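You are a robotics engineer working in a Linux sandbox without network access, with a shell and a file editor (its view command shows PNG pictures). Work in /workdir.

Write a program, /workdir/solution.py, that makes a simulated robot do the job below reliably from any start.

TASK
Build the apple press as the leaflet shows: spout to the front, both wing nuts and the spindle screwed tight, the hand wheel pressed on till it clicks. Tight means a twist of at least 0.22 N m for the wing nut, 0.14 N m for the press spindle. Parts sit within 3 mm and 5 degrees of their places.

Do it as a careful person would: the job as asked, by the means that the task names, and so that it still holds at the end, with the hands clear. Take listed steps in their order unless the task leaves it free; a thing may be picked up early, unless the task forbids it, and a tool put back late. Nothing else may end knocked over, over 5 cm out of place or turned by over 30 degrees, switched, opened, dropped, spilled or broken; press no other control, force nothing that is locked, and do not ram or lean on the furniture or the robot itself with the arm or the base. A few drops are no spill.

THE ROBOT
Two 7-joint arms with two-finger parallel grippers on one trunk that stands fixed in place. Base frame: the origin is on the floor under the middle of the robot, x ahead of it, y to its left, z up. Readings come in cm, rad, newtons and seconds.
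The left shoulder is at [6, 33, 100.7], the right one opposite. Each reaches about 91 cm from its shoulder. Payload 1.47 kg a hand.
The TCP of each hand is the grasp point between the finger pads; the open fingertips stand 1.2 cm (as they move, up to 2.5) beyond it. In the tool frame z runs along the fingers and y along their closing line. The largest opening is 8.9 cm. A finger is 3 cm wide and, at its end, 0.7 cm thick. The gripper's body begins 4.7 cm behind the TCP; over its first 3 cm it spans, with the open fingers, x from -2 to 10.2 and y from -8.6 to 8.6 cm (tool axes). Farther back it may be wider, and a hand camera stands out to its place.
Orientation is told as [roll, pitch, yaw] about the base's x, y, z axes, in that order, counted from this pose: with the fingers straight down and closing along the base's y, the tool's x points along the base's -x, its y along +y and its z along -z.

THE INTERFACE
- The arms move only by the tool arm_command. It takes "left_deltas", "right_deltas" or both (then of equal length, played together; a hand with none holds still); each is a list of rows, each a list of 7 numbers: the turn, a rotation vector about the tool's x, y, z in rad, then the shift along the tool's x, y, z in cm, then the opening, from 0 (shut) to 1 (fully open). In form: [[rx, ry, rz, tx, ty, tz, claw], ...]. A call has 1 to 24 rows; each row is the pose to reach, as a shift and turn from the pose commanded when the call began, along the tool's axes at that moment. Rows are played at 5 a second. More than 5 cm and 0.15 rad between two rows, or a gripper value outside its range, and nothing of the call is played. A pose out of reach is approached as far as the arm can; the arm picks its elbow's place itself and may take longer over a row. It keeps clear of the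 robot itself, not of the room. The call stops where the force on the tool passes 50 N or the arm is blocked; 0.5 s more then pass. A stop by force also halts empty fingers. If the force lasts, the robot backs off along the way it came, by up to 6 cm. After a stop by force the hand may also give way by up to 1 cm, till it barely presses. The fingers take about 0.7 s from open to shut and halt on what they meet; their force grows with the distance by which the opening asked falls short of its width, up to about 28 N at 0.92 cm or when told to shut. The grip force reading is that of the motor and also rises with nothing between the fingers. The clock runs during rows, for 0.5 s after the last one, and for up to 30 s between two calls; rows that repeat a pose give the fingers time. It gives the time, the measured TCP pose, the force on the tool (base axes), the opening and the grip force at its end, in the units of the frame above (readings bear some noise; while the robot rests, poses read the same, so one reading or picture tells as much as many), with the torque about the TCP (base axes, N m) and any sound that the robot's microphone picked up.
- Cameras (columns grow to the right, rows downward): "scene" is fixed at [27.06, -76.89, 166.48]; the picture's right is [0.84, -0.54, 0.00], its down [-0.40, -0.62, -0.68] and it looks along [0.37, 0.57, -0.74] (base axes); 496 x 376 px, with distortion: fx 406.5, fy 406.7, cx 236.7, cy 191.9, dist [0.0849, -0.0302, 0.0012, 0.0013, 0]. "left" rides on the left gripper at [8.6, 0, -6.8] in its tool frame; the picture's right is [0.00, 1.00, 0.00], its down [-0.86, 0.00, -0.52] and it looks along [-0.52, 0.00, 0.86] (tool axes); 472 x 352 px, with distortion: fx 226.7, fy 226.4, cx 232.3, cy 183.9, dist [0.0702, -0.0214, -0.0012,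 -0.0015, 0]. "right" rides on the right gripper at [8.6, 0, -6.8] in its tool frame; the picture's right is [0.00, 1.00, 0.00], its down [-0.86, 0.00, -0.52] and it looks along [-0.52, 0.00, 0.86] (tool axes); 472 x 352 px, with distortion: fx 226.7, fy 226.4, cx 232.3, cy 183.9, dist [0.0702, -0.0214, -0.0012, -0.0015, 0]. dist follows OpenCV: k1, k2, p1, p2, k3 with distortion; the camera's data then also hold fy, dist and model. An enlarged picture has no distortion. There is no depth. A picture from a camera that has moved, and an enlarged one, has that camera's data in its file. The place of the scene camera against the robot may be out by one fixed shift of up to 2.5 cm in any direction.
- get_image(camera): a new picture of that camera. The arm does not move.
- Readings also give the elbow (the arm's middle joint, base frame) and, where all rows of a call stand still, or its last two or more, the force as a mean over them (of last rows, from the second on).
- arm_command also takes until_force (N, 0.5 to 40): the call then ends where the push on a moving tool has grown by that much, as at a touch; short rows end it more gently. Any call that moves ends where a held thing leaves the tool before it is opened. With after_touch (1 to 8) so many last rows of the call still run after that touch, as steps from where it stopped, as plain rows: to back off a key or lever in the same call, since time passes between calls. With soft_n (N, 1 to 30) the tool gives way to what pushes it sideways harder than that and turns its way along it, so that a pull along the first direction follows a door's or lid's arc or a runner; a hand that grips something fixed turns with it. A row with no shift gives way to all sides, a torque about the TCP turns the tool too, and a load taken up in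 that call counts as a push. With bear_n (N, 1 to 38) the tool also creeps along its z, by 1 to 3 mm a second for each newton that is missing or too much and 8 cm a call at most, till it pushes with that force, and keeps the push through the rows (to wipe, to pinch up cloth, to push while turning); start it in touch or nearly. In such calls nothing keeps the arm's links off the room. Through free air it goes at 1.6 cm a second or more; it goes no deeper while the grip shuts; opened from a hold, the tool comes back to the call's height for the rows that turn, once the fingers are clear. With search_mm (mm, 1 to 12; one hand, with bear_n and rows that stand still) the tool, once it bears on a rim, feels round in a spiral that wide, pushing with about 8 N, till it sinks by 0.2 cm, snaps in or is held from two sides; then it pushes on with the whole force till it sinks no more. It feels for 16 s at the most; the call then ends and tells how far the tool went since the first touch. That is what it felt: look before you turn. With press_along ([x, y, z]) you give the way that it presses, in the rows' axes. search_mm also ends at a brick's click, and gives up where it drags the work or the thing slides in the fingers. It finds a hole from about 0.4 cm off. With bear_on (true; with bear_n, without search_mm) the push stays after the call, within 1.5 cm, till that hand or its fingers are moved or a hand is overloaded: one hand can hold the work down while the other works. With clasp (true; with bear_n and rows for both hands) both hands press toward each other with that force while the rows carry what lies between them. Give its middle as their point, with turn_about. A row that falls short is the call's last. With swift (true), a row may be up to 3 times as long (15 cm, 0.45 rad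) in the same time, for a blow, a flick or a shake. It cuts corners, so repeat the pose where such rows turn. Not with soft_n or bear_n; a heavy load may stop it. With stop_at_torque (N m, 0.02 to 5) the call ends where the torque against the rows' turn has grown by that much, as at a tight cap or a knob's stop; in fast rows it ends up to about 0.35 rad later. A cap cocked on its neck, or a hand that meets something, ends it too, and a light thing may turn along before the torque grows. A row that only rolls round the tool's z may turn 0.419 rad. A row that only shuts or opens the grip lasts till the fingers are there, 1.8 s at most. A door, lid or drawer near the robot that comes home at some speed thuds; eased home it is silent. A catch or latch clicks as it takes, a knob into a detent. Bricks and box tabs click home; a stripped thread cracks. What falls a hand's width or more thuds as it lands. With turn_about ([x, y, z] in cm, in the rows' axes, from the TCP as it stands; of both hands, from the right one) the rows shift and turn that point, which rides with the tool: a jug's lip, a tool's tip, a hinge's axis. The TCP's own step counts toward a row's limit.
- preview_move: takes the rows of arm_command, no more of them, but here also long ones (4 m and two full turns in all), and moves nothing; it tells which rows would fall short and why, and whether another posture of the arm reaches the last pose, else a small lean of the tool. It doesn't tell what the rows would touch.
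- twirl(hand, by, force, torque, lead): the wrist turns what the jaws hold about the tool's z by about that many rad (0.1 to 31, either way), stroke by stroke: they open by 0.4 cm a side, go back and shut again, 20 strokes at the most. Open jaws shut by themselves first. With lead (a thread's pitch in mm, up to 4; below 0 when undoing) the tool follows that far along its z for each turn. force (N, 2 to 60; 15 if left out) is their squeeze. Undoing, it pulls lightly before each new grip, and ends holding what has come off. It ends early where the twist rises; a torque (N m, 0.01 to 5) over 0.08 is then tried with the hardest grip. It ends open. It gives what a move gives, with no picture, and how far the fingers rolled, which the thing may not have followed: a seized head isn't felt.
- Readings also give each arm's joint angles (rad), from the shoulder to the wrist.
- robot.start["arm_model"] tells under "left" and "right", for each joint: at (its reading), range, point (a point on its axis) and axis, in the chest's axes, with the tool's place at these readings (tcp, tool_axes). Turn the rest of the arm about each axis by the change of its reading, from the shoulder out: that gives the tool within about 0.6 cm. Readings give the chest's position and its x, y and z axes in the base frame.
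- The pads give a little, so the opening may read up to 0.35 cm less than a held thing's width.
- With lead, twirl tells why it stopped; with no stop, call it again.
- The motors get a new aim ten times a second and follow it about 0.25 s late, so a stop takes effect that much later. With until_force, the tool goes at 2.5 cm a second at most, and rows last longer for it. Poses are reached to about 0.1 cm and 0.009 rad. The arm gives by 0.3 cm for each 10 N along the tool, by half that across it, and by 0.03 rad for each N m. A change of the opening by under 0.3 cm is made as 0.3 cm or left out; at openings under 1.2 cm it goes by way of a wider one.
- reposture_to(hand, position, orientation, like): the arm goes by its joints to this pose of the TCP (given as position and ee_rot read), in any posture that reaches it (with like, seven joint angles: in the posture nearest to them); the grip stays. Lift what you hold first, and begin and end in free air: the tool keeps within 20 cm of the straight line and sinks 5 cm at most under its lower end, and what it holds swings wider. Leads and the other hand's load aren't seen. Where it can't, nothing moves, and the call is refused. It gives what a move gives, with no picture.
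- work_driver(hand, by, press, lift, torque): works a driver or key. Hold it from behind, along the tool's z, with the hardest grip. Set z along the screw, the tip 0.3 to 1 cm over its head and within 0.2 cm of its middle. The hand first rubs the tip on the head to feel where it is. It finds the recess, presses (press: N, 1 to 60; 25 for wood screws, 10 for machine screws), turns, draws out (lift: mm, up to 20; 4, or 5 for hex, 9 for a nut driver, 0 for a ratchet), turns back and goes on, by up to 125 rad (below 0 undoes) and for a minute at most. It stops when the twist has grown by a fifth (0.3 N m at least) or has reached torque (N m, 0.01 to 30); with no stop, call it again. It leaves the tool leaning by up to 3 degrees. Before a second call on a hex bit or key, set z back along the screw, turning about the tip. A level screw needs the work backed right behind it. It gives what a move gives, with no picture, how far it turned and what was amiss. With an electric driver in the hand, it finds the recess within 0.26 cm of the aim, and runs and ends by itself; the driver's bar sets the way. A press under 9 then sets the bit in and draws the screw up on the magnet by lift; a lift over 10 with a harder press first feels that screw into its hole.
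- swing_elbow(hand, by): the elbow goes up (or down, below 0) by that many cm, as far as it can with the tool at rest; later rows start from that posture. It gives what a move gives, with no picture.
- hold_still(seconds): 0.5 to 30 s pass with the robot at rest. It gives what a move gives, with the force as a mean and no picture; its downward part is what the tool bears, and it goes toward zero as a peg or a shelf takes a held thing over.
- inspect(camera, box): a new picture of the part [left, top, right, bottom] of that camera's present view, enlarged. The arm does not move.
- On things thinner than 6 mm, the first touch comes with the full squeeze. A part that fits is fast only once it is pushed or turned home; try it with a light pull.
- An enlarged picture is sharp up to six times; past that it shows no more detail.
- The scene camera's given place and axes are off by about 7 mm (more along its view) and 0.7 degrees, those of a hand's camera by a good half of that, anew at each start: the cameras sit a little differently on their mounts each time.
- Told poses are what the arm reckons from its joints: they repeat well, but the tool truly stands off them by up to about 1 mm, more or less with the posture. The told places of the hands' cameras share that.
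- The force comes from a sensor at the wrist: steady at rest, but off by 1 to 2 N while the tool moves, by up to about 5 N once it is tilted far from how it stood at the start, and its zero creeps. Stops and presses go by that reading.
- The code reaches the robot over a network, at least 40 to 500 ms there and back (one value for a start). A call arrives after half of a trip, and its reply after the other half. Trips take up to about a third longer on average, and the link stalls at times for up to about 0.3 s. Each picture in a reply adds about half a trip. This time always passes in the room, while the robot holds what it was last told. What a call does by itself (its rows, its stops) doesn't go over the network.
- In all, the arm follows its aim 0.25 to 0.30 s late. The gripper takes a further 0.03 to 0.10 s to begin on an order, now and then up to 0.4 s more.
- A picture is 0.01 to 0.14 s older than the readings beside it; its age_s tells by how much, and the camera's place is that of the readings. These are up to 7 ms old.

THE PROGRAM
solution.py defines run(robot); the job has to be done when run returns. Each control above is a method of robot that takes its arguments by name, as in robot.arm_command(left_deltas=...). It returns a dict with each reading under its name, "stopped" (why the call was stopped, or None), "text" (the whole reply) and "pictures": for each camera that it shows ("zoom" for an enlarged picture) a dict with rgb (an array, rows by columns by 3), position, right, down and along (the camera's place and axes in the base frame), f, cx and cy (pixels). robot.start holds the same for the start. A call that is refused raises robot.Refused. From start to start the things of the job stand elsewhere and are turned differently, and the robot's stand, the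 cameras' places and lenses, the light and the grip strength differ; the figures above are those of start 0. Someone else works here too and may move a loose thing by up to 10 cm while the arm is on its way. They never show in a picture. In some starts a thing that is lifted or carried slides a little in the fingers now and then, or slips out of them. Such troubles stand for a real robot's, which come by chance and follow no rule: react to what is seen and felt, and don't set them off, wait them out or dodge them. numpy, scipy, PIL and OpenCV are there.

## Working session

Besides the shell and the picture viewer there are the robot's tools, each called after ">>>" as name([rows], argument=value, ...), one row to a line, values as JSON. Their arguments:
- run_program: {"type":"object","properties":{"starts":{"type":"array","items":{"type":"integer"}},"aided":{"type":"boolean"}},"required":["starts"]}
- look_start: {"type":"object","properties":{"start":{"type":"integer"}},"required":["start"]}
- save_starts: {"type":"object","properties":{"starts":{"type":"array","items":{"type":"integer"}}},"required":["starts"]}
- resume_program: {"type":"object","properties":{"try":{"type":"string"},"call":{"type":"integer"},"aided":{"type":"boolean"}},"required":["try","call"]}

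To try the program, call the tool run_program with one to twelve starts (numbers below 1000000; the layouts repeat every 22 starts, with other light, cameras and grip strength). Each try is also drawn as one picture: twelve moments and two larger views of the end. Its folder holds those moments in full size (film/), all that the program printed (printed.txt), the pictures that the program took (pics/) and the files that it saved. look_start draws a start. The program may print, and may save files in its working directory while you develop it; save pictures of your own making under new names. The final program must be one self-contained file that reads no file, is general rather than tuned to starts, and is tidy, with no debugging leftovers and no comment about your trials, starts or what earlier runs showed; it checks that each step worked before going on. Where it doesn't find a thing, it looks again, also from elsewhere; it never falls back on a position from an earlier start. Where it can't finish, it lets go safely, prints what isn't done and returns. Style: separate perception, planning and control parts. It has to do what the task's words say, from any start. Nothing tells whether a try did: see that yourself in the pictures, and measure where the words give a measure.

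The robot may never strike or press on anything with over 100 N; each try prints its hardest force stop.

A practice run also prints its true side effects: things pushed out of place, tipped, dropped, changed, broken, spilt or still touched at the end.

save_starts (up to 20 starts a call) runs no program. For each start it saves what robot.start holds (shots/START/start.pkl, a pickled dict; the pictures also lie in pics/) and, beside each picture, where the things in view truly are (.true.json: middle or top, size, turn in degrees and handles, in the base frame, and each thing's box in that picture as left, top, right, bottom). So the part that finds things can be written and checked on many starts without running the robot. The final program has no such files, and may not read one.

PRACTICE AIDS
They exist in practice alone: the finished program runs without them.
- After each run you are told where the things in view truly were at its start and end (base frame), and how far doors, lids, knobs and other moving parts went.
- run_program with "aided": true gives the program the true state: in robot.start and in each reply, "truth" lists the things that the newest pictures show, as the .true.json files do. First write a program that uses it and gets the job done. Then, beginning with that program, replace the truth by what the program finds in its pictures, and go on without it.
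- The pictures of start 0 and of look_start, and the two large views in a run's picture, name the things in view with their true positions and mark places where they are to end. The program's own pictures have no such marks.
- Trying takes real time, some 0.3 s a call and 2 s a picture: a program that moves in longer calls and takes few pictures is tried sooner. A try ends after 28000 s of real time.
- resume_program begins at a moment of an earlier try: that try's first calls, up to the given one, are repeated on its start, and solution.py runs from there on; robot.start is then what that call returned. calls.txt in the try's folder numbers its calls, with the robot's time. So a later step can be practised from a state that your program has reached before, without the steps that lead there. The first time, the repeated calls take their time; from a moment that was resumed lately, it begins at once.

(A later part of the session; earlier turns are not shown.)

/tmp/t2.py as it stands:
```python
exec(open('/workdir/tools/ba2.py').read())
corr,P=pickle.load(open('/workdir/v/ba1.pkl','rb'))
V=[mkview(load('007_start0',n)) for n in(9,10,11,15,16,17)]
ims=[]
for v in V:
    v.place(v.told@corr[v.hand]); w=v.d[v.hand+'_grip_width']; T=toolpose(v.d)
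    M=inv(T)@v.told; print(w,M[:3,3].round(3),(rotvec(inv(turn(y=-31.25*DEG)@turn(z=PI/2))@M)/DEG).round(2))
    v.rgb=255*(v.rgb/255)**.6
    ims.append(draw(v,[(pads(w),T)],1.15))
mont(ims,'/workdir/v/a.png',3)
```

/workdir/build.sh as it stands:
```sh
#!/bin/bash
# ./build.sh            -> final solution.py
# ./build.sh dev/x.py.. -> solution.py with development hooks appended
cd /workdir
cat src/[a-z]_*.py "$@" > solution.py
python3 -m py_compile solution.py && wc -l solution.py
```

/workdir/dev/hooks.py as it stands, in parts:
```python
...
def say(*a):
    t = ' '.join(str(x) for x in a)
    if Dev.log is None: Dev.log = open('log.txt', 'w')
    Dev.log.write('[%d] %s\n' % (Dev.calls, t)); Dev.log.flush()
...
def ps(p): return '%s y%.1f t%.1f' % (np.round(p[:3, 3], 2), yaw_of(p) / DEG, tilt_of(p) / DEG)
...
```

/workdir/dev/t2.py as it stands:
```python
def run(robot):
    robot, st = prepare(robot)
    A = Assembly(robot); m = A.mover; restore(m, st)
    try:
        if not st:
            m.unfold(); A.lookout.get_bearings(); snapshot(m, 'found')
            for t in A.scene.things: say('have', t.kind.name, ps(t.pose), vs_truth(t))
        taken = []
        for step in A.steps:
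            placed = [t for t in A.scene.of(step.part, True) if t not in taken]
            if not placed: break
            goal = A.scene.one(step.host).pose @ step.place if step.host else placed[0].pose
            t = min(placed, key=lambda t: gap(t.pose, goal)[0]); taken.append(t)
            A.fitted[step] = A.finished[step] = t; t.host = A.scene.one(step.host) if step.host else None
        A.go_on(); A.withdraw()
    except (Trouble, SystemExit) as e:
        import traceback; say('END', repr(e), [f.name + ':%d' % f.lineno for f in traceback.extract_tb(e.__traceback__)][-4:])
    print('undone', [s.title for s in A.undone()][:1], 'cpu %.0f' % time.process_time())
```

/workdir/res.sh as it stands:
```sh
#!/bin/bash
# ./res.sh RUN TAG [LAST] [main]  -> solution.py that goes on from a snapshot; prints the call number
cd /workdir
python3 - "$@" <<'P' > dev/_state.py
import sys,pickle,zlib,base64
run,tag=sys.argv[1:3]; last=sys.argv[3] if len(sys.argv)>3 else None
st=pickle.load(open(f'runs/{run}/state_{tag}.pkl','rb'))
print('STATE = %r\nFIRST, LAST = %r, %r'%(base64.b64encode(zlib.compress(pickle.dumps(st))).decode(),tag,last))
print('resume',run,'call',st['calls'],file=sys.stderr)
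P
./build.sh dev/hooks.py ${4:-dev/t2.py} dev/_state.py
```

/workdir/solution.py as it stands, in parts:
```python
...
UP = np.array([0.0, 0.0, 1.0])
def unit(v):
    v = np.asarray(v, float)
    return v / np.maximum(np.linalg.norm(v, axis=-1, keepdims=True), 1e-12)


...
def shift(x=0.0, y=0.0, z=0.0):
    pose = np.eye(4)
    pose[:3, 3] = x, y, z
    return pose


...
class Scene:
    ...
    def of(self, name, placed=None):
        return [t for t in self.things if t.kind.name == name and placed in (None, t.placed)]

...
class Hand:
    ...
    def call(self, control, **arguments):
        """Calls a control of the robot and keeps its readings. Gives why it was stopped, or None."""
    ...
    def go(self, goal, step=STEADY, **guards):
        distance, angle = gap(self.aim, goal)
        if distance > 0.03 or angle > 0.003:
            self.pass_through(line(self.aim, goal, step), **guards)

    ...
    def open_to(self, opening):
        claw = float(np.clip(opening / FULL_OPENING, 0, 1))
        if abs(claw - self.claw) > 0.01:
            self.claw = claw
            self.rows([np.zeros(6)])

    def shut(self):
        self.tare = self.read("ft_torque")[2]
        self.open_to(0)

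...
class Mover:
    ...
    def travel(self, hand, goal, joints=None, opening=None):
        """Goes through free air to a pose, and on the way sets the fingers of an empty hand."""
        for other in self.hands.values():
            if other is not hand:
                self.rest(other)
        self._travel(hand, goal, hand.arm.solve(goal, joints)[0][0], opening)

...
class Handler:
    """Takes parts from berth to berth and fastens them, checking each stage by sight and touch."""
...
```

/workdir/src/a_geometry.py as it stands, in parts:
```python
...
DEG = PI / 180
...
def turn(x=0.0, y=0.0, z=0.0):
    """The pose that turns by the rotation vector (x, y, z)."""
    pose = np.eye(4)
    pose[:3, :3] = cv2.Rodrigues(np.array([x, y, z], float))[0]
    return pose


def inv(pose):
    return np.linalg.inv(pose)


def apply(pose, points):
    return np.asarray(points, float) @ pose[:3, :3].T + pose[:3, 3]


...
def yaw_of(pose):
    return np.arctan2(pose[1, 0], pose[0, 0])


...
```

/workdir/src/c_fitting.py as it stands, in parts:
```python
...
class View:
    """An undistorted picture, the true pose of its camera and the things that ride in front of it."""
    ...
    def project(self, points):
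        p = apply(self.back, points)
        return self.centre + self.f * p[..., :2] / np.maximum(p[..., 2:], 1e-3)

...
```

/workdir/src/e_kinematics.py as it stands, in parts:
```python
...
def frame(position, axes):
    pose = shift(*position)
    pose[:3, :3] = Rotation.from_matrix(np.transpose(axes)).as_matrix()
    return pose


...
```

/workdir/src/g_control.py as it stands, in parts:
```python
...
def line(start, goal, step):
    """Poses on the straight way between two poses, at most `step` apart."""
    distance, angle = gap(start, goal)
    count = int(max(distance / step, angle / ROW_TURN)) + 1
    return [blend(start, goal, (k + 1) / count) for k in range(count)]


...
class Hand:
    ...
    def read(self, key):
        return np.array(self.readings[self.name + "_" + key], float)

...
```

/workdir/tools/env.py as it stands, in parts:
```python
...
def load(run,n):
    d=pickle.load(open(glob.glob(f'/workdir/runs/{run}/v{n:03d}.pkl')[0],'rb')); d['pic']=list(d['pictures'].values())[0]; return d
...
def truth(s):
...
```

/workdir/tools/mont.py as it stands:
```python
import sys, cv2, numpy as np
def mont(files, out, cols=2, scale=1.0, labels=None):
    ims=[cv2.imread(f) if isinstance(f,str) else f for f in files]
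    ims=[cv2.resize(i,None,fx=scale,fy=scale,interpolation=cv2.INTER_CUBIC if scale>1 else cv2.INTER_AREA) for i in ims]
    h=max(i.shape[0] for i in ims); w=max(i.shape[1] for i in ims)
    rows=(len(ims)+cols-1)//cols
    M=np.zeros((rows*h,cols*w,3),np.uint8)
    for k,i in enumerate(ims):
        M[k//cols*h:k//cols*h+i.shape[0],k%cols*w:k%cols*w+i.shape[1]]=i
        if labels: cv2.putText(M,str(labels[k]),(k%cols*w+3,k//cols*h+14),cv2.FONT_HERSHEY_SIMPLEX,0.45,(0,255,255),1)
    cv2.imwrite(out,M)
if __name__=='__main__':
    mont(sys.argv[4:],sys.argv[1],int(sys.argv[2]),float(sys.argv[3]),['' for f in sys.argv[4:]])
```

```bash
cd /workdir; cat > dev/t12.py <<'E'
DROPS = {2: (0.0, 0.0, 0.0), 3: (0.2, -2.4, 1.0), 4: (0.0, 1.9, 1.0), 5: (0.5, -1.0, 2.0)}
_insert = Handler.insert
def insert(self, hand, berth, pose):
    n = len(self.scene.of('stave', True))
    if berth.host and hand.load.kind.name == 'stave' and n in DROPS:
        d = DROPS.pop(n); out = unit((pose - berth.host.pose)[:3, 3] * (1, 1, 0))
        try: self.mover.travel(hand, shift(*(d[0] * np.cross(UP, out) + d[1] * out + d[2] * UP)) @ hand.aim, hand.joints)
        except Lost: raise
        except Trouble as e: say('no drop', e); return _insert(self, hand, berth, pose)
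        say('DROP', n, ps(hand.load.pose))
        span, hand.span = hand.span, 0; load, hand.load = hand.load, None
        hand.open_to(span + 1.2); hand.call('hold_still', seconds=1.5); hand.go(shift(z=2.0) @ hand.aim)
        hand.load, hand.span = load, span; hand.shut()
    return _insert(self, hand, berth, pose)
Handler.insert = insert
MAX_TROUBLES = 9
E
./res.sh 051_start46 stave_2 stave_6 "dev/t2.py dev/t12.py"; tail -3 solution.py | cut -c1-100; python3 -c "import solution"; grep -c . runs/051_start46/calls.txt; grep -E "TROUBLE" runs/051_start46/log.txt | cut -c1-150
```

```text
3010 solution.py
MAX_TROUBLES = 9
STATE = 'eJzNWQlUU8caZkcQZVEQt2qtUlzQssQVOleRXg0QFp/Cq5YYw4UEYxJCAEGLVJRF41Yj2j619FEXWkXEXbETQURRcQF
FIRST, LAST = 'stave_2', 'stave_6'
811
[173] TROUBLE Lost('the disc is not where it was') ['carry:2452', 'take:2384', 'grip:2376', 'reach_for:2358']resume 051_start46 call 255
```

>>> resume_program(try="051_start46", call=255, aided=true)

```text
start 46: the program ran to its end; ended at 1603 s after 312 calls; force stops 0; side effects: none; picture: runs/060_start46/film.png
truly, at the start (base frame, cm): apple press base middle [71.1, -10.1, 82.9], turned -81.0 degrees; juice pan middle [75.6, 19.5, 75.2], turned -103.0 degrees; basket disc middle [80.2, -32.6, 75.6], turned -88.0 degrees; basket stave middle [53.3, 28.4, 78.3], turned -86.0 degrees; basket stave middle [53.6, 23.8, 78.3], turned -86.0 degrees; basket stave middle [53.9, 19.2, 78.3], turned -86.0 degrees; basket stave middle [54.2, 14.7, 78.3], turned -86.0 degrees; basket stave middle [59.6, 28.9, 78.3], turned -86.0 degrees; basket stave middle [60.0, 24.3, 78.3], turned -86.0 degrees; basket stave middle [60.3, 19.7, 78.3], turned -86.0 degrees; basket stave middle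 [60.6, 15.1, 78.3], turned -86.0 degrees; basket hoop middle [83.7, -53.4, 74.8], turned 161.0 degrees; pressing plate middle [75.5, 38.5, 77.1], turned 138.0 degrees; cross beam middle [54.4, -8.0, 75.6], turned -96.0 degrees; brass spacer middle [52.5, -33.6, 76.0], turned 62.0 degrees; brass spacer middle [69.2, -33.9, 76.0], turned 6.0 degrees
truly, at the end (base frame, cm): apple press base middle [63.3, -9.0, 82.9], turned -80.0 degrees; juice pan middle [61.8, -9.6, 76.5], turned -80.0 degrees; basket disc middle [63.3, -9.4, 77.3], turned 55.0 degrees; basket stave middle [53.3, 28.4, 78.3], turned -86.0 degrees; basket stave middle [53.6, 23.8, 78.3], turned -86.0 degrees; basket stave middle [67.4, -12.2, 80.1], turned -125.0 degrees; basket stave middle [66.2, -5.3, 80.0], turned 145.0 degrees; basket stave middle [60.6, -13.4, 80.0], turned 146.0 degrees; basket stave middle [59.3, -6.6, 80.0], turned -125.0 degrees; basket stave middle [64.3, -14.2, 80.0], turned -169.0 degrees; basket stave middle [62.5, -4.5, 80.0], turned -170.0 degrees; basket hoop middle [83.7, -53.4, 74.8], turned 161.0 degrees; pressing plate middle [75.5, 38.5, 77.1], turned 138.0 degrees; cross beam middle [64.1, 44.0, 75.6], turned 30.0 degrees; brass spacer middle [52.5, -33.6, 76.0], turned 62.0 degrees; brass spacer middle [69.2, -33.9, 76.0], turned 6.0 degrees
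stave 3: the stave slipped
stave 4: the stave slipped
stave 5: the stave slipped
stave 6: the stave slipped
stave 6: the stave is not where it was
undone ['stave 7'] cpu 231
```

```bash
cd /workdir; grep -E "DROP|TROUBLE|tumble|study|look_near|routable|=====|NOT|no drop" runs/060_start46/log.txt | cut -c1-230
```

```text
[255] ===== stave 3 cpu 1
[255] routable stave c1.1 right w0.8 t0>0 [54.43 15.04 74.65] y92.4 t0.0 -> [66.29 -5.13 76.36] y-34.8 t0.0 disc
[270] DROP 2 [66.24 -5.15 79.02] y-34.8 t0.3
[274] TROUBLE Lost('the stave slipped') ['shut:2082', 'open_to:2078', 'rows:2002', 'call:1996']
[285] tumble stave 0.68 [66.43 -5.1  77.28] y147.4 t0.2 [66.419 -5.116 81.03 ] [-0.    -0.004  1.   ] []
[288] study stave True [66.21 -5.05 76.36] y-34.2 t0.0
[288] look_near stave lacks 0
[288] ===== stave 3 cpu 39
[288] routable stave c1.4 left w0.8 t8>8 [66.21 -5.05 76.36] y-34.2 t0.0 -> [66.29 -5.13 76.36] y-34.8 t0.0 disc
[305] ===== stave 4 cpu 43
[305] routable stave c1.3 left w0.8 t0>0 [60.06 24.39 74.65] y93.7 t0.0 -> [59.39 -6.24 76.33] y55.4 t0.0 disc
[321] DROP 3 [61.23 -7.71 80.02] y55.3 t0.1
[325] TROUBLE Lost('the stave slipped') ['shut:2082', 'open_to:2078', 'rows:2002', 'call:1996']
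[336] tumble stave 0.84 [61.33 -7.73 77.48] y54.8 t0.1 [61.334 -7.72  81.226] [-0.002  0.     1.   ] []
[336] look_near stave lacks 0
[336] ===== stave 4 cpu 87
[336] routable stave c1.2 right w0.8 t8>8 [61.33 -7.73 77.48] y54.8 t0.1 -> [59.39 -6.24 76.33] y55.4 t0.0 disc
[356] ===== stave 5 cpu 92
[356] routable stave c1.2 left w0.8 t8>8 [59.75 28.96 74.65] y-86.6 t0.0 -> [ 60.75 -13.1   76.33] y-34.5 t0.0 disc
[372] DROP 4 [ 59.53 -14.6   79.95] y-34.7 t0.4
[376] TROUBLE Lost('the stave slipped') ['shut:2082', 'open_to:2078', 'rows:2002', 'call:1996']
[390] tumble stave 0.66 [ 59.39 -15.01  77.32] y-63.1 t89.7 [ 57.815 -11.606  77.339] [ 1.    -0.     0.006] [([57.3, -11.6, 78.4], -26.0, 71)]
[394] study stave False [58.58 -9.63 76.33] y97.0 t0.0
[394] look_near stave lacks 1
[428] study stave False [58.75 -9.99 76.33] y99.2 t0.0
[432] study stave False [ 60.87 -12.98  76.33] y139.8 t0.0
[436] study stave False [68.34 -7.91 76.33] y-80.4 t0.0
[451] tumble stave 0.73 [55.7  -8.41 79.88] y-9.3 t108.8 [ 57.192 -11.633  78.673] [ 0.855  0.406 -0.322] [([57.3, -11.6, 78.4], -26.0, 71)]
[451] look_near stave lacks 0
[451] ===== stave 5 cpu 171
[451] routable stave c7.2 right w0.8 t58>15 [ 58.69 -14.85  77.47] y-9.3 t71.2 -> [ 60.75 -13.1   76.33] y145.5 t0.0 disc
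[476] ===== stave 6 cpu 186
[476] routable stave c1.2 right w0.8 t8>8 [53.96 19.31 74.65] y95.8 t0.0 -> [ 67.37 -12.07  76.35] y55.4 t0.0 disc
[491] DROP 5 [ 66.79 -11.08  81.  ] y55.6 t0.3
[495] TROUBLE Lost('the stave slipped') ['shut:2082', 'open_to:2078', 'rows:2002', 'call:1996']
[503] tumble stave 0.61 [ 67.31 -11.17  77.9 ] y75.5 t2.1 [ 67.227 -11.28   81.642] [ 0.034 -0.015  0.999] [([66.6, -11.0, 81.3], -124.0, 1)]
[507] study stave False [68.26 -8.41 76.35] y-84.8 t0.0
[507] look_near stave lacks 1
[539] study stave True [ 67.58 -12.01  76.35] y-122.5 t0.0
[539] ===== stave 6 cpu 223
[539] routable stave c1.2 right w0.8 t8>8 [ 67.58 -12.01  76.35] y-122.5 t0.0 -> [ 67.37 -12.07  76.35] y-124.6 t0.0 disc
[541] sight NOT SEEN stave
[541] TROUBLE Lost('the stave is not where it was') ['carry:2523', 'take:2455', 'grip:2447', 'reach_for:2429']
[545] sight NOT SEEN stave
[547] ===== stave 6 cpu 227
[547] routable stave c1.9 right w0.8 t8>8 [ 66.62 -11.39  76.35] y-124.2 t0.0 -> [ 67.57 -12.11  76.35] y-124.4 t0.0 disc
```

```bash
cd /workdir; ./build.sh; awk 'length>126' solution.py | head; python3 -m pyflakes solution.py 2>&1 | head; python3 -c "import solution; print('ok')"; wc -l solution.py; grep -c "Dev\|say(" solution.py; cp solution.py solution_061.py
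```

```text
2812 solution.py
python3.13: No module named pyflakes
ok
2812 solution.py
0
```

>>> run_program(starts=[18,19])

```text
start 18: the program ran to its end; ended at 1240 s after 414 calls; force stops 0; side effects: none; picture: runs/061_start18/film.png
truly, at the start (base frame, cm): apple press base middle [72.2, -15.4, 82.9], turned -86.0 degrees; juice pan middle [76.9, 9.5, 75.2], turned -90.0 degrees; basket disc middle [82.4, -41.3, 75.6], turned -62.0 degrees; basket stave middle [53.7, 19.8, 78.3], turned -77.0 degrees; basket stave middle [54.7, 15.4, 78.3], turned -77.0 degrees; basket stave middle [55.7, 10.9, 78.3], turned -77.0 degrees; basket stave middle [56.8, 6.4, 78.3], turned -77.0 degrees; basket stave middle [60.0, 21.2, 78.3], turned -77.0 degrees; basket stave middle [61.0, 16.8, 78.3], turned -77.0 degrees; basket stave middle [62.0, 12.3, 78.3], turned -77.0 degrees; basket stave middle [63.0, 7.8, 78.3], turned -77.0 degrees; basket hoop middle [80.6, -63.0, 74.8], turned 46.0 degrees; pressing plate middle [62.8, 32.1, 77.1], turned -176.0 degrees; cross beam middle [56.4, -13.3, 75.6], turned 94.0 degrees; brass spacer middle [67.8, -61.4, 76.0], turned 42.0 degrees; brass spacer middle [86.6, -16.7, 76.0], turned 9.0 degrees
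truly, at the end (base frame, cm): apple press base middle [66.7, -15.9, 82.9], turned -77.0 degrees; juice pan middle [65.3, -16.1, 76.5], turned -78.0 degrees; basket disc middle [67.0, -15.7, 77.3], turned -31.0 degrees; basket stave middle [64.4, -19.8, 80.0], turned -32.0 degrees; basket stave middle [69.5, -11.4, 80.0], turned 149.0 degrees; basket stave middle [59.2, -8.6, 75.7], turned 159.0 degrees; basket stave middle [62.8, -13.1, 80.0], turned -121.0 degrees; basket stave middle [71.7, -14.5, 80.0], turned 103.0 degrees; basket stave middle [68.1, -20.4, 80.0], turned -167.0 degrees; basket stave middle [65.8, -10.9, 80.0], turned -167.0 degrees; basket stave middle [71.1, -18.2, 80.0], turned -121.0 degrees; basket hoop middle [80.6, -63.0, 74.8], turned 46.0 degrees; pressing plate middle [62.8, 32.1, 77.1], turned -176.0 degrees; cross beam middle [68.0, 42.1, 75.6], turned 180.0 degrees; brass spacer middle [67.8, -61.4, 76.0], turned 42.0 degrees; brass spacer middle [86.6, -16.7, 76.0], turned 9.0 degrees
juice pan: the pan slipped
stave 3: the stave sits askew
stave 4: the stave slipped
stave 8: no way to move the stave
stave 8: no way to move the stave
stave 8: no way to move the stave
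stave 8: no way to move the stave
stave 8: no way to move the stave
stave 8: no way to move the stave
stave 8: no way to move the stave
stave 8: no way to move the stave
stave 8: no way to move the stave
stave 8: no way to move the stave
Not done: stave 8, basket hoop, pressing plate, first spacer, second spacer, cross beam, first wing nut, second wing nut, spindle, hand wheel

start 19: the program ran to its end; ended at 2661 s after 1608 calls; force stops 0; side effects: none; picture: runs/061_start19/film.png
truly, at the start (base frame, cm): apple press base middle [51.5, -52.1, 82.9], turned 133.0 degrees; juice pan middle [68.2, -40.6, 75.2], turned -135.0 degrees; basket disc middle [36.2, -75.0, 75.6], turned 38.0 degrees; basket stave middle [60.4, -17.9, 78.3], turned -138.0 degrees; basket stave middle [57.0, -21.0, 78.3], turned -138.0 degrees; basket stave middle [53.6, -24.1, 78.3], turned -138.0 degrees; basket stave middle [50.1, -27.1, 78.3], turned -138.0 degrees; basket stave middle [64.7, -22.7, 78.3], turned -138.0 degrees; basket stave middle [61.3, -25.7, 78.3], turned -138.0 degrees; basket stave middle [57.8, -28.8, 78.3], turned -138.0 degrees; basket stave middle [54.4, -31.9, 78.3], turned -138.0 degrees; basket hoop middle [25.7, -89.7, 74.8], turned -46.0 degrees; pressing plate middle [77.9, -27.4, 77.1], turned -58.0 degrees; cross beam middle [37.2, -41.3, 75.6], turned -140.0 degrees; brass spacer middle [34.0, -54.7, 76.0], turned 73.0 degrees; brass spacer middle [-1.0, -76.8, 76.0], turned -128.0 degrees
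truly, at the end (base frame, cm): apple press base middle [51.5, -52.1, 82.9], turned 133.0 degrees; juice pan middle [52.8, -51.0, 76.5], turned 132.0 degrees; basket disc middle [36.2, -75.0, 75.6], turned 38.0 degrees; basket stave middle [60.4, -17.9, 78.3], turned -138.0 degrees; basket stave middle [57.0, -21.0, 78.3], turned -138.0 degrees; basket stave middle [53.6, -24.1, 78.3], turned -138.0 degrees; basket stave middle [50.1, -27.1, 78.3], turned -138.0 degrees; basket stave middle [64.7, -22.7, 78.3], turned -138.0 degrees; basket stave middle [61.3, -25.7, 78.3], turned -138.0 degrees; basket stave middle [57.8, -28.8, 78.3], turned -138.0 degrees; basket stave middle [54.4, -31.9, 78.3], turned -138.0 degrees; basket hoop middle [25.7, -89.7, 74.8], turned -46.0 degrees; pressing plate middle [77.9, -27.4, 77.1], turned -58.0 degrees; cross beam middle [37.2, -41.3, 75.6], turned -140.0 degrees; brass spacer middle [34.0, -54.7, 76.0], turned 73.0 degrees; brass spacer middle [-1.0, -76.8, 76.0], turned -128.0 degrees
base within reach: the pan slipped
basket disc: a disc is missing
basket disc: a disc is missing
basket disc: a disc is missing
basket disc: a disc is missing
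basket disc: a disc is missing
basket disc: a disc is missing
basket disc: a disc is missing
basket disc: a disc is missing
basket disc: a disc is missing
basket disc: a disc is missing
Not done: basket disc, stave 1, stave 2, stave 3, stave 4, stave 5, stave 6, stave 7, stave 8, basket hoop, pressing plate, first spacer, second spacer, cross beam, first wing nut, second wing nut, spindle, hand wheel
```

View /workdir/runs/061_start19/film.png

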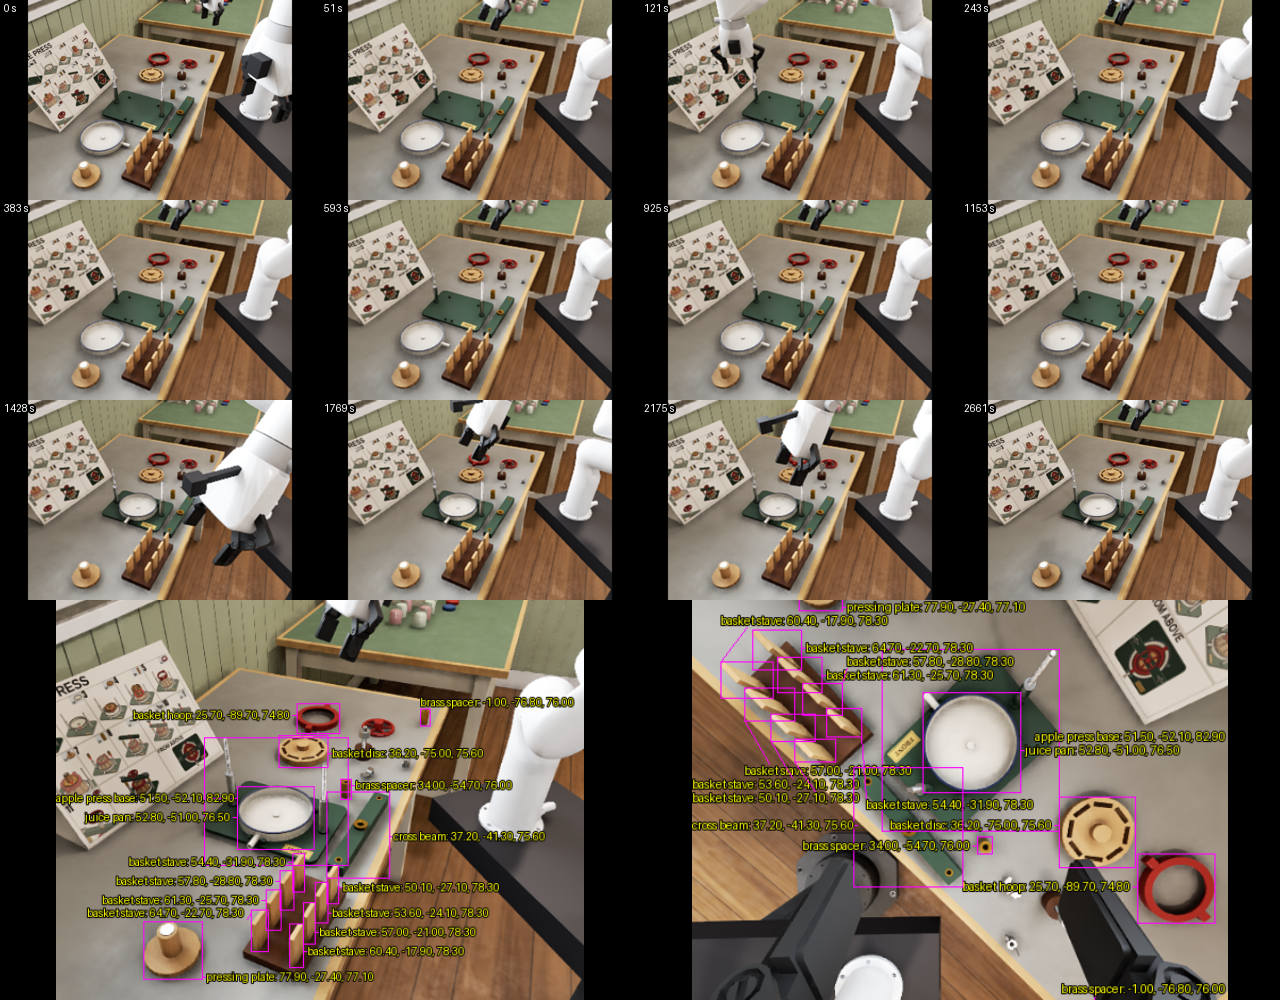

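>>> save_starts(starts=[19,20,21])

```text
shots/19: start.pkl, pics/000_scene.true.json, pics/000_right.true.json, pics/000_left.true.json
shots/20: start.pkl, pics/000_scene.true.json, pics/000_right.true.json, pics/000_left.true.json
shots/21: start.pkl, pics/000_scene.true.json, pics/000_right.true.json, pics/000_left.true.json
```

```bash
cd /workdir; python3 - <<'E'
import cv2,glob,numpy as np
fs=sorted(glob.glob('runs/061_start18/pics/*_zoom.png'),key=lambda f:int(f.split('/')[-1].split('_')[0]))
print([f.split('/')[-1][:-9] for f in fs[-60:]])
ims=[cv2.resize(cv2.imread(f),(472,352)) for f in (fs[-1],sorted(glob.glob('runs/061_start18/film/*'))[-1])]
cv2.imwrite('tmp/m18.png',np.hstack(ims))
E
```

```text
['214', '218', '222', '227', '228', '233', '242', '248', '257', '261', '266', '270', '271', '277', '280', '283', '289', '293', '294', '299', '304', '309', '313', '314', '320', '324', '329', '335', '336', '346', '348', '352', '356', '357', '363', '369', '374', '380', '382', '384', '387', '392', '396', '397', '402', '406', '412', '416', '417', '422', '429', '434', '438', '439', '444', '448', '453', '460', '461', '466']
```

View /workdir/tmp/m18.png

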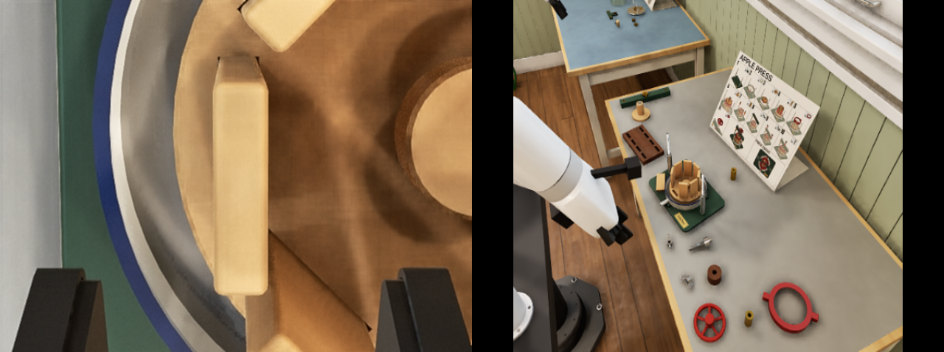

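```bash
cd /workdir; python3 - <<'E'
exec(open('tools/env.py').read())
for s in (19,20,21):
    print(s,[(n,p[:2,3].round().astype(int).tolist(),round(yaw_of(p)/DEG)) for n,p in truth(s) if n!='stave'],[p[:2,3].round().astype(int).tolist() for n,p in truth(s) if n=='stave'][:2])
    st=pickle.load(open(f'shots/{s}/start.pkl','rb')); print({k:st[k] for k in ('left_position','right_position','chest position','chest axes')}, {k:np.round(st['pictures']['scene'][k],2) for k in ('position','along')})
mont([f'shots/{s}/pics/000_{c}.png' for s in (19,20,21) for c in ('scene','left','right')],'tmp/m.png',3,0.9)
for s in range(12):
    st=pickle.load(open(f'shots/{s}/start.pkl','rb')); print(s,[(p[:2,3].round().astype(int).tolist(),round(yaw_of(p)/DEG)) for n,p in truth(s) if n=='base'],{k:np.round(st['pictures']['scene'][k],2) for k in ('position','along')},st['left_position'],st['right_position'])
E
```

```text
19 [('base', [52, -52], 133), ('pan', [69, -42], -135), ('disc', [36, -75], 38), ('hoop', [26, -90], -46), ('plate', [78, -27], -58), ('beam', [37, -41], -140), ('spacer', [34, -55], 73), ('spacer', [-1, -77], -128)] [[60, -18], [57, -21]]
{'left_position': [38.89, -4.31, 109.39], 'right_position': [6.83, -73.03, 100.2], 'chest position': [-0.0, 0.0, 100.71], 'chest axes': [[1.0, 0.0002, 0.0], [-0.0002, 1.0, 0.0], [0.0, 0.0, 1.0]]} {'position': array([ 74.84,  25.64, 141.08]), 'along': array([-0.3 , -0.73, -0.61])}
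20 [('base', [70, -11], -93), ('pan', [80, 14], -88), ('disc', [79, -33], -95), ('hoop', [78, -58], 140), ('plate', [91, 31], -13), ('beam', [54, -8], -86), ('spacer', [58, -43], -77), ('spacer', [66, -52], 12)] [[57, 25], [56, 20]]
{'left_position': [46.82, 28.58, 100.81], 'right_position': [43.46, -15.93, 107.21], 'chest position': [0.02, 0.0, 100.69], 'chest axes': [[1.0, -0.0002, 0.0], [0.0002, 1.0, 0.0], [0.0, 0.0, 1.0]]} {'position': array([ 27.37, -93.62, 147.45]), 'along': array([ 0.39,  0.7 , -0.6 ])}
21 [('base', [48, -59], -41), ('pan', [87, -42], -163), ('disc', [38, -75], -135), ('hoop', [28, -97], 90), ('plate', [71, -12], -81), ('beam', [36, -40], 40), ('spacer', [14, -92], 64), ('spacer', [29, -63], 180)] [[62, -20], [58, -23]]
{'left_position': [45.7, -7.29, 99.92], 'right_position': [6.86, -73.07, 104.16], 'chest position': [-0.01, 0.01, 100.7], 'chest axes': [[1.0, 0.0, 0.0], [0.0, 1.0, 0.0], [0.0, 0.0, 1.0]]} {'position': array([ 60.6 ,  17.03, 170.68]), 'along': array([-0.09, -0.53, -0.84])}
0 [([72, -11], 94)] {'position': array([ 27.06, -76.89, 166.48]), 'along': array([ 0.37,  0.57, -0.74])} [35.95, 15.51, 108.73] [38.11, -8.95, 109.1]
1 [([70, -15], -85)] {'position': array([  6.03, -71.9 , 206.1 ]), 'along': array([ 0.41,  0.39, -0.83])} [43.0, 17.21, 99.96] [47.26, -19.76, 99.68]
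2 [([71, -10], -81)] {'position': array([-23.87, -97.01, 224.48]), 'along': array([ 0.48,  0.46, -0.74])} [46.08, 29.64, 103.01] [43.54, -15.7, 106.32]
3 [([73, -9], -89)] {'position': array([ 25.44, -63.47, 185.54]), 'along': array([ 0.34,  0.4 , -0.85])} [33.87, 61.77, 108.58] [36.9, -13.08, 107.56]
4 [([72, -18], 0)] {'position': array([ 38.31, 118.64, 199.1 ]), 'along': array([ 0.14, -0.72, -0.68])} [42.75, 17.71, 101.28] [43.62, -15.48, 99.25]
5 [([72, -11], -89)] {'position': array([ 40.13,  50.65, 172.49]), 'along': array([ 0.19, -0.47, -0.86])} [40.92, 21.61, 104.65] [44.75, -11.94, 99.55]
6 [([72, -10], -86)] {'position': array([ 17.01, 103.29, 216.45]), 'along': array([ 0.31, -0.59, -0.75])} [58.66, 27.23, 100.81] [43.27, -16.37, 101.08]
7 [([71, -16], -86)] {'position': array([ 32.06,  80.57, 185.25]), 'along': array([ 0.23, -0.63, -0.74])} [43.57, 15.61, 104.48] [49.96, -27.73, 98.6]
8 [([74, -22], -87)] {'position': array([  22.21, -130.65,  166.73]), 'along': array([ 0.32,  0.74, -0.6 ])} [42.85, 17.46, 104.51] [48.12, -27.5, 100.53]
9 [([74, -10], -90)] {'position': array([ 32.11,  45.51, 167.49]), 'along': array([ 0.36, -0.45, -0.82])} [39.59, 23.96, 105.56] [43.37, -16.15, 105.98]
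10 [([74, -14], -93)] {'position': array([  41.44, -101.97,  141.91]), 'along': array([ 0.24,  0.76, -0.6 ])} [46.59, 26.13, 101.02] [44.0, -14.47, 106.6]
11 [([73, -11], -90)] {'position': array([ 15.55,  40.02, 169.06]), 'along': array([ 0.47, -0.39, -0.79])} [57.1, 30.92, 101.82] [43.03, -17.12, 107.55]
```

View /workdir/tmp/m.png

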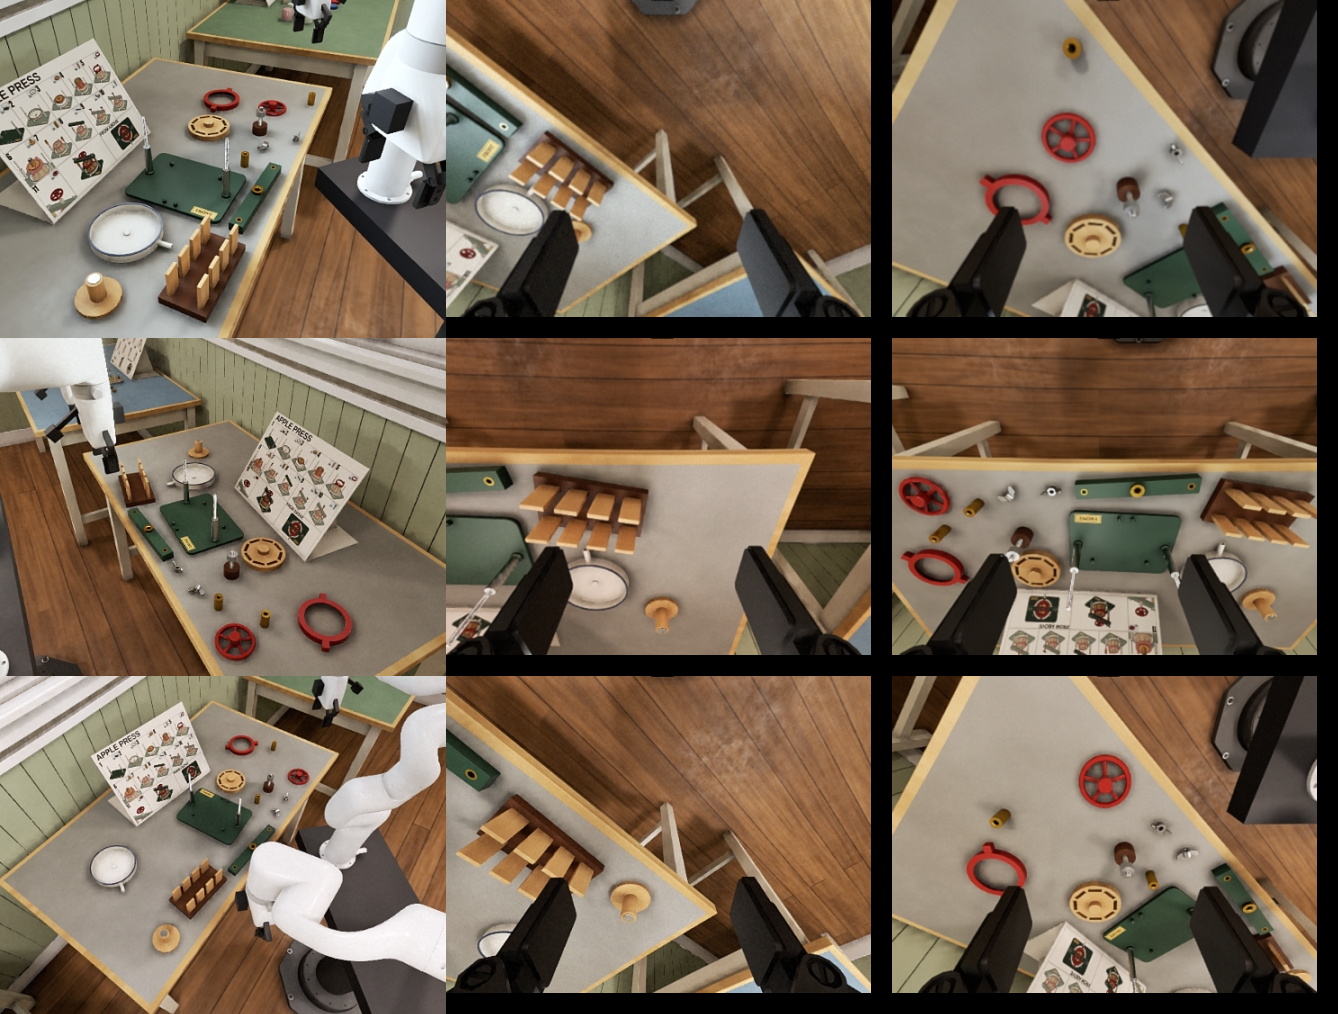

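```bash
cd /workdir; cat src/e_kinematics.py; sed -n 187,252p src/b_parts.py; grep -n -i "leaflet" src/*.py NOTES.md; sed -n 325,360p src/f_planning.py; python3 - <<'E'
import json
print([t['name'] for t in json.load(open('/workdir/shots/21/pics/000_scene.true.json'))['things']])
E
```

```text
# ======================================================================================
# Planning: the arm's kinematics
# ======================================================================================

def frame(position, axes):
    pose = shift(*position)
    pose[:3, :3] = Rotation.from_matrix(np.transpose(axes)).as_matrix()
    return pose


def shifted(poses, offsets):
    """Poses moved by offsets in the base frame; both broadcast."""
    shape = np.broadcast_shapes(poses.shape[:-2], np.shape(offsets)[:-1])
    moved = np.broadcast_to(poses, shape + (4, 4)).copy()
    moved[..., :3, 3] += offsets
    return moved


def carried(poses, balls):
    """Balls (x, y, z, radius) that are given in the tool frame, for each of many tool poses."""
    centres = balls[:, :3] @ poses[..., :3, :3].swapaxes(-1, -2) + poses[..., None, :3, 3]
    return np.concatenate([centres, np.broadcast_to(balls[:, 3:], centres.shape[:-1] + (1,))], -1)


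class Arm:
    """Forward and inverse kinematics of one arm, for many postures at once."""

    STRAIGHT_ELBOW, FOLDED_ELBOW = 0.5, 2.43
    KEEP_NEAR_ZERO = np.array([0, 0, 0.6, 0, 0.15, 0, 0])

    def __init__(self, model, chest):
        self.rest = np.array(model["at"])
        self.low, self.high = (np.array(model["range"]) + (0.1, -0.1)).T
        self.low[3], self.high[3], self.high[5] = self.STRAIGHT_ELBOW, self.FOLDED_ELBOW, 2.3
        self.points, self.axes = apply(chest, model["point"]), unit(model["axis"]) @ chest[:3, :3].T
        self.tool = chest @ frame(model["tcp"], model["tool_axes"])
        self.shoulder = self.points[0]
        self.crosses = np.array([np.cross(np.eye(3), axis) for axis in self.axes])

    def chain(self, joints):
        """Per posture: the tool's pose, a point on each joint's axis and the direction of that axis."""
        count = len(joints)
        rotation, offset = np.tile(np.eye(3), (count, 1, 1)), np.zeros((count, 3))
        points, axes = np.empty((count, 7, 3)), np.empty((count, 7, 3))
        for k, cross in enumerate(self.crosses):
            points[:, k], axes[:, k] = rotation @ self.points[k] + offset, rotation @ self.axes[k]
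            angle = (joints[:, k] - self.rest[k])[:, None, None]
            rotation = rotation @ (np.eye(3) + np.sin(angle) * cross + (1 - np.cos(angle)) * (cross @ cross))
            offset = points[:, k] - rotation @ self.points[k]
        tools = np.tile(EYE, (count, 1, 1))
        tools[:, :3, :3], tools[:, :3, 3] = rotation @ self.tool[:3, :3], rotation @ self.tool[:3, 3] + offset
        return tools, points, axes

    def seeds(self, poses):
        wrists = poses[:, :3, 3] - 25 * poses[:, :3, 2] - self.shoulder
        bearing = np.arctan2(wrists[:, 1], wrists[:, 0])
        outward = np.cos(bearing) * poses[:, 0, 2] + np.sin(bearing) * poses[:, 1, 2]
        joints = np.tile([0, 0.3, 0, 1.7, 0, 0, 0.0], (len(poses), 1))
        joints[:, 0], joints[:, 5] = bearing * self.axes[0, 2], 1.4 - np.arctan2(outward, -poses[:, 2, 2])
        tools, _, axes = self.chain(joints)
        have, want = tools[:, :3, 0], poses[:, :3, 0]
        joints[:, 6] = np.arctan2((np.cross(have, want) * axes[:, 6]).sum(1), (have * want).sum(1))
        return joints

    def solve(self, poses, seeds=None):
        """Postures for tool poses, with the elbow up, and which of them are good. Given seeds, it stays near them."""
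        poses = poses.reshape(-1, 4, 4)
        fresh = seeds is None
        joints = self.seeds(poses) if fresh else np.array(np.broadcast_to(seeds, (len(poses), 7)))
        miss = np.full(len(poses), np.inf)
        active = np.flatnonzero(np.linalg.norm(poses[:, :3, 3] - 24.7 * poses[:, :3, 2] - self.shoulder, axis=1) < 73)
        for round_ in range(24 if fresh else 12):
            if not len(active):
                break
            tools, points, axes = self.chain(joints[active])
            turned = poses[active, :3, :3] @ tools[:, :3, :3].swapaxes(1, 2)
            error = np.hstack([(poses[active, :3, 3] - tools[:, :3, 3]) / 30, Rotation.from_matrix(turned).as_rotvec()])
            miss[active] = np.linalg.norm(error, axis=1)
            jacobian = np.concatenate([np.cross(axes, tools[:, None, :3, 3] - points) / 30, axes], 2)
            bias = -self.KEEP_NEAR_ZERO * joints[active] * (fresh and round_ < 14)
            error -= (bias[:, None] @ jacobian)[:, 0]
            step = bias + (jacobian @ np.linalg.solve(jacobian.swapaxes(1, 2) @ jacobian + 4e-4 * np.eye(6),
                                                      error[..., None]))[..., 0]
            largest = np.abs(step).max(1)
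            joints[active] += step * np.minimum(1, 0.45 / (largest + 1e-9))[:, None]
            joints[active, 3] = np.minimum(joints[active, 3], self.FOLDED_ELBOW + 0.1)
            active = active[(largest > 0.01) | (miss[active] > 1e-3)]
        if fresh:
            joints[:, 6] = wrap(joints[:, 6])
        return joints, (miss < 4e-3) & (joints > self.low).all(1) & (joints < self.high).all(1)

    def strain(self, joints):
        """How awkward postures are: cramped, twisted, or near a limit or the wrist's dead point."""
        size = np.abs(joints)
        return (1.5 * ramp(size[:, 3], 2.1, self.FOLDED_ELBOW) + 1.2 * ramp(size[:, 6], 2.3, 3.0) + 0.05 * size[:, 6]
                + 0.6 * size[:, 2] + 0.3 * size[:, 4] + 0.5 * ramp(size[:, 5], 0.25, 0.0))

    def forearm(self, joints):
        """Balls that cover the forearm and the wrist."""
        _, points, axes = self.chain(joints)
        wrist = points[:, 5]
        back = axes[:, 4] * np.sign(((points[:, 3] - wrist) * axes[:, 4]).sum(1, keepdims=True))
        centres = [wrist + length * back for length in (12, 18, 24)]
        for side in (-axes[:, 5], axes[:, 5]):
            centres += [wrist + 3.5 * side, wrist + 6 * back + 2.5 * side, (wrist + points[:, 6]) / 2 + side]
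        return np.pad(np.stack(centres, 1), ((0, 0), (0, 0), (0, 1)), constant_values=6.0)
    return Kind("wheel", Shape(solids, 0.25), "red", [(EYE, 0)], turns(5), sites, spins=spins(72, 4))


def rack_slots(rack):
    return [rack @ shift(4.6 * (i - 1.5), y, 0.6) for i in range(4) for y in (-3.2, 3.2)]


KINDS = {kind.name: kind for kind in (
    base_kind(), beam_kind(), pan_kind(), disc_kind(), hoop_kind(), wheel_kind(), plate_kind(),
    Kind("rack", Shape([block("brown", (-9.5, 9.5), (-5, 5), (0, 1.8))], 0.4), "brown", [(EYE, PI)], turns(2)),
    stave_kind(),
    Kind("holder", Shape([Solid("brown", 0, 2.8, 2.2)], 0.2, [round_mark(0.65, 2.8, 0.2)]), "brown", [(EYE, 0)]),
    spacer_kind(), spindle_kind(), nut_kind())}

FULL_OPENING = 8.88
CAMERA_MOUNT = shift(8.63, 0, -6.8) @ turn(y=-31.25 * DEG) @ turn(z=PI / 2)


def fingertip(opening):
    """How far the fingertips stand beyond the TCP; the linkage carries them forward as it shuts."""
    return np.sqrt(5.5 ** 2 - (opening / 2 - 0.893) ** 2) - 2.97


@functools.lru_cache(None)
def finger_outline(opening):
    """The two fingers as the hand's camera sees them, in the tool frame."""
    tip, solids = fingertip(opening) - 0.04, []
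    for side in turns(2):
        at = side @ shift(0, opening / 2, tip) @ turn(x=-PI / 2)
        solids += [Solid("black", 0, 0.23, outline=rectangle(1.51, 1.876, 0.284, 3) + (0, 1.95), bevel=(0.05, 0), at=at),
                   Solid("black", 0.23, 0.705, outline=rectangle(1.584, 1.95, 0.334, 3) + (0, 1.95), at=at),
                   Solid("black", 0.705, 1.36, outline=rectangle(0.857, 2, 0.686, 4) + (0, 2.8), at=at)]
    shape = Shape(solids, 0.12)
    shape.edges = shape.edges[shape.edges[:, 2] > tip - 2.9]
    shape.edges[:, 12] = 0
    return shape


@functools.lru_cache(None)
def finger_screen(opening):
    """Blocks that cover all that the fingers hide in the hand's picture, in the tool frame."""
    tip, y, solids = fingertip(opening), opening / 2, []
    for side in turns(2):
        solids += [block("black", (-1.65, 1.65), (y - 0.03, y + 0.8), (tip - 4.0, tip + 0.05), side),
                   block("black", (-0.95, 0.95), (y, y + 1.45), (tip - 4.0, tip - 0.7), side),
                   block("black", (-1.6, 1.6), (y - 0.1, y + 2.0), (tip - 6.0, tip - 3.8), side),
                   block("black", (-1.6, 1.6), (0.5 * y - 0.3, y + 5.0), (tip - 9.0, tip - 4.8), side)]
    return Shape(solids, 3.0, drawn=[])


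@functools.lru_cache(None)
def hand_balls(opening):
    """Balls (x, y, z, radius) that cover the hand, in the tool frame; those on the pads have no radius."""
    tip, y = fingertip(opening), opening / 2
    pad = [(x, tip - d) for x in np.linspace(-1.55, 1.55, 6) for d in np.arange(0, 4, 0.62)]
    pad = [(0.92 * x, z - 0.1) if abs(x) > 1.5 and z == tip else (x, z) for x, z in pad]
    half = [(x, y + out, z, 0) for x, z in pad for out in (0, 0.7)]
    half += [(x, y + 1.36, tip - d, 0) for x in (-0.7, 0, 0.7) for d in np.arange(1.0, 4.2, 0.6)]
    knuckle, elbow = np.array([y + 1.1, tip - 4.7]), np.array([0.8 * y + 4.3, tip - 6.7 - 0.25 * y])
    links = np.vstack([np.linspace(knuckle, elbow, 7), np.linspace(elbow, (4.5, -8.5), 4)])
    half += [(x, *p, 0.75) for p in links for x in (-0.4, 0.4)]
    half += [(x, *p, 0.7) for p in np.linspace(knuckle, (1.8, -5.2), 5) for x in (-0.8, 0.8)]
    half += [(x * (1.2 + 0.16 * d), side * (4.1 - 0.06 * d), -5.7 - d, 1.0) for d in np.arange(0, 10, 1.5)
             for x, side in ((-1, 0.15), (-1, 0.5), (-1, 0.9), (0, 1), (1, 0.9), (1, 0.5), (1, 0.15), (0, 0.3))]
    half += [(x, side, -5.1, 0.6) for x in (-1.6, 0, 1.6) for side in (0.3, 1.0, 1.7, 2.4, 3.1)]
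    half = np.array(half)
src/j_assembly.py:4:# Control: the steps of the leaflet
src/j_assembly.py:30:def leaflet():
src/j_assembly.py:72:    """Works through the leaflet, and tries a step again when something has gone wrong."""
src/j_assembly.py:79:        self.steps, self.fitted, self.finished = list(leaflet()), {}, {}
                        k = np.argmin(cost)
                        if np.isfinite(cost[k]):
                            rest = shift(*cells[k]) @ pose
                            found.append((cost[k], Berth(rest) if lean is None else Berth(rest @ lean, fallen=rest)))
                        cost[np.linalg.norm(cells - cells[k], axis=1) < 9] = np.inf
        for host, pose in sockets(kind, scene.things):
            depth = apply(host.pose, host.kind.shape.points)[:, 2].max() - pose[2, 3]
            if host is not thing.host and not overlaps(kind.shape, shift(z=depth) @ pose, others, 0.1):
                found.append((0.5, Berth(pose, depth, host)))
        return sorted(found, key=lambda entry: entry[0])

    def routable(self, thing, plan):
        """The move that `plan` gives, planned anew till the loaded hand has a route for it, a roomy one if possible."""
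        banned = len(self.banned)
        for roomy in (True, False):
            for _ in range(12):
                if (move := plan()) is None:
                    break
                if (hold := self.obstructed(thing, move, roomy)) is None:
                    return move
                self.ban(hold)
            del self.banned[banned:]
        raise Trouble("no way to move the " + thing.kind.name)

    def obstructed(self, thing, move, roomy):
        """None if the loaded hand has a route for a move, else the hold that is to blame."""
        arm, grip, holds = self.arms[move.take.hand], move.take.grip, (move.take, move.leave)
        balls = hand_with(grip.site.width, (thing.kind.shape, inv(grip.tool)))
        poses = [shift(z=berth.entry + HOVER) @ hold.tool for hold, berth in zip(holds, (move.source, move.target))]
        ends = [(pose, arm.solve(pose, hold.joints)[0][0], balls) for hold, pose in zip(holds, poses)]
        with contextlib.suppress(Trouble):
            self.route(move.take.hand, *ends, [thing], roomy)
            return None
        obstacles, floor = bodies(self.scene.things, [thing]), self.scene.level + LOOSE_HEIGHT
        headroom = [max([pose[2, 3] for _, pose, _ in self.exits(arm, end, balls, obstacles, floor, ROOMY)], default=0)
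                    for end in ends]
['apple press base', 'juice pan', 'basket disc', 'basket stave', 'basket stave', 'basket stave', 'basket stave', 'basket stave', 'basket stave', 'basket stave', 'basket stave', 'basket hoop', 'pressing plate', 'cross beam', 'brass spacer', 'brass spacer']
```

```bash
cd /workdir; cat > tmp/lf.py <<'E'
exec(open('tools/env.py').read())
ims=[]
for s in (0,1,3,4,5,8,9,19,20,21):
    st=pickle.load(open(f'shots/{s}/start.pkl','rb')); p=st['pictures']['scene']
    K=np.array([[p['f'],0,p['cx']],[0,p.get('fy',p['f']),p['cy']],[0,0,1]])
    im=cv2.undistort(np.ascontiguousarray(p['rgb'][:,:,::-1]),K,np.array(p['dist'],float))
    v=View(dict(p,rgb=im),frame(p['position'],[p['right'],p['down'],p['along']]))
    H=turn(z=-45*DEG if s in (19,21) else 0); b=apply(inv(H),[q for n,q in truth(s) if n=='base'][0][:3,3])
    im=cv2.resize(im,None,fx=1,fy=1)
    for x in (48,80,85,90,95,100,110):
        q=v.project(apply(H,[(x,-70,74),(x,60,74)])).astype(int); cv2.line(im,tuple(q[0]),tuple(q[1]),(0,255,255) if x!=90 else (0,0,255),1)
    for y in (-25,0,25):
        q=v.project(apply(H,[(80,b[1]+y,74),(110,b[1]+y,74)])).astype(int); cv2.line(im,tuple(q[0]),tuple(q[1]),(255,0,0),1)
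    cv2.putText(im,'%d base %d %d'%(s,b[0],b[1]),(5,20),0,0.6,(0,255,0),2)
    ims.append(im)
mont(ims,'tmp/m.png',4,0.8)
E
python3 tmp/lf.py
```

```text
(no output)
```

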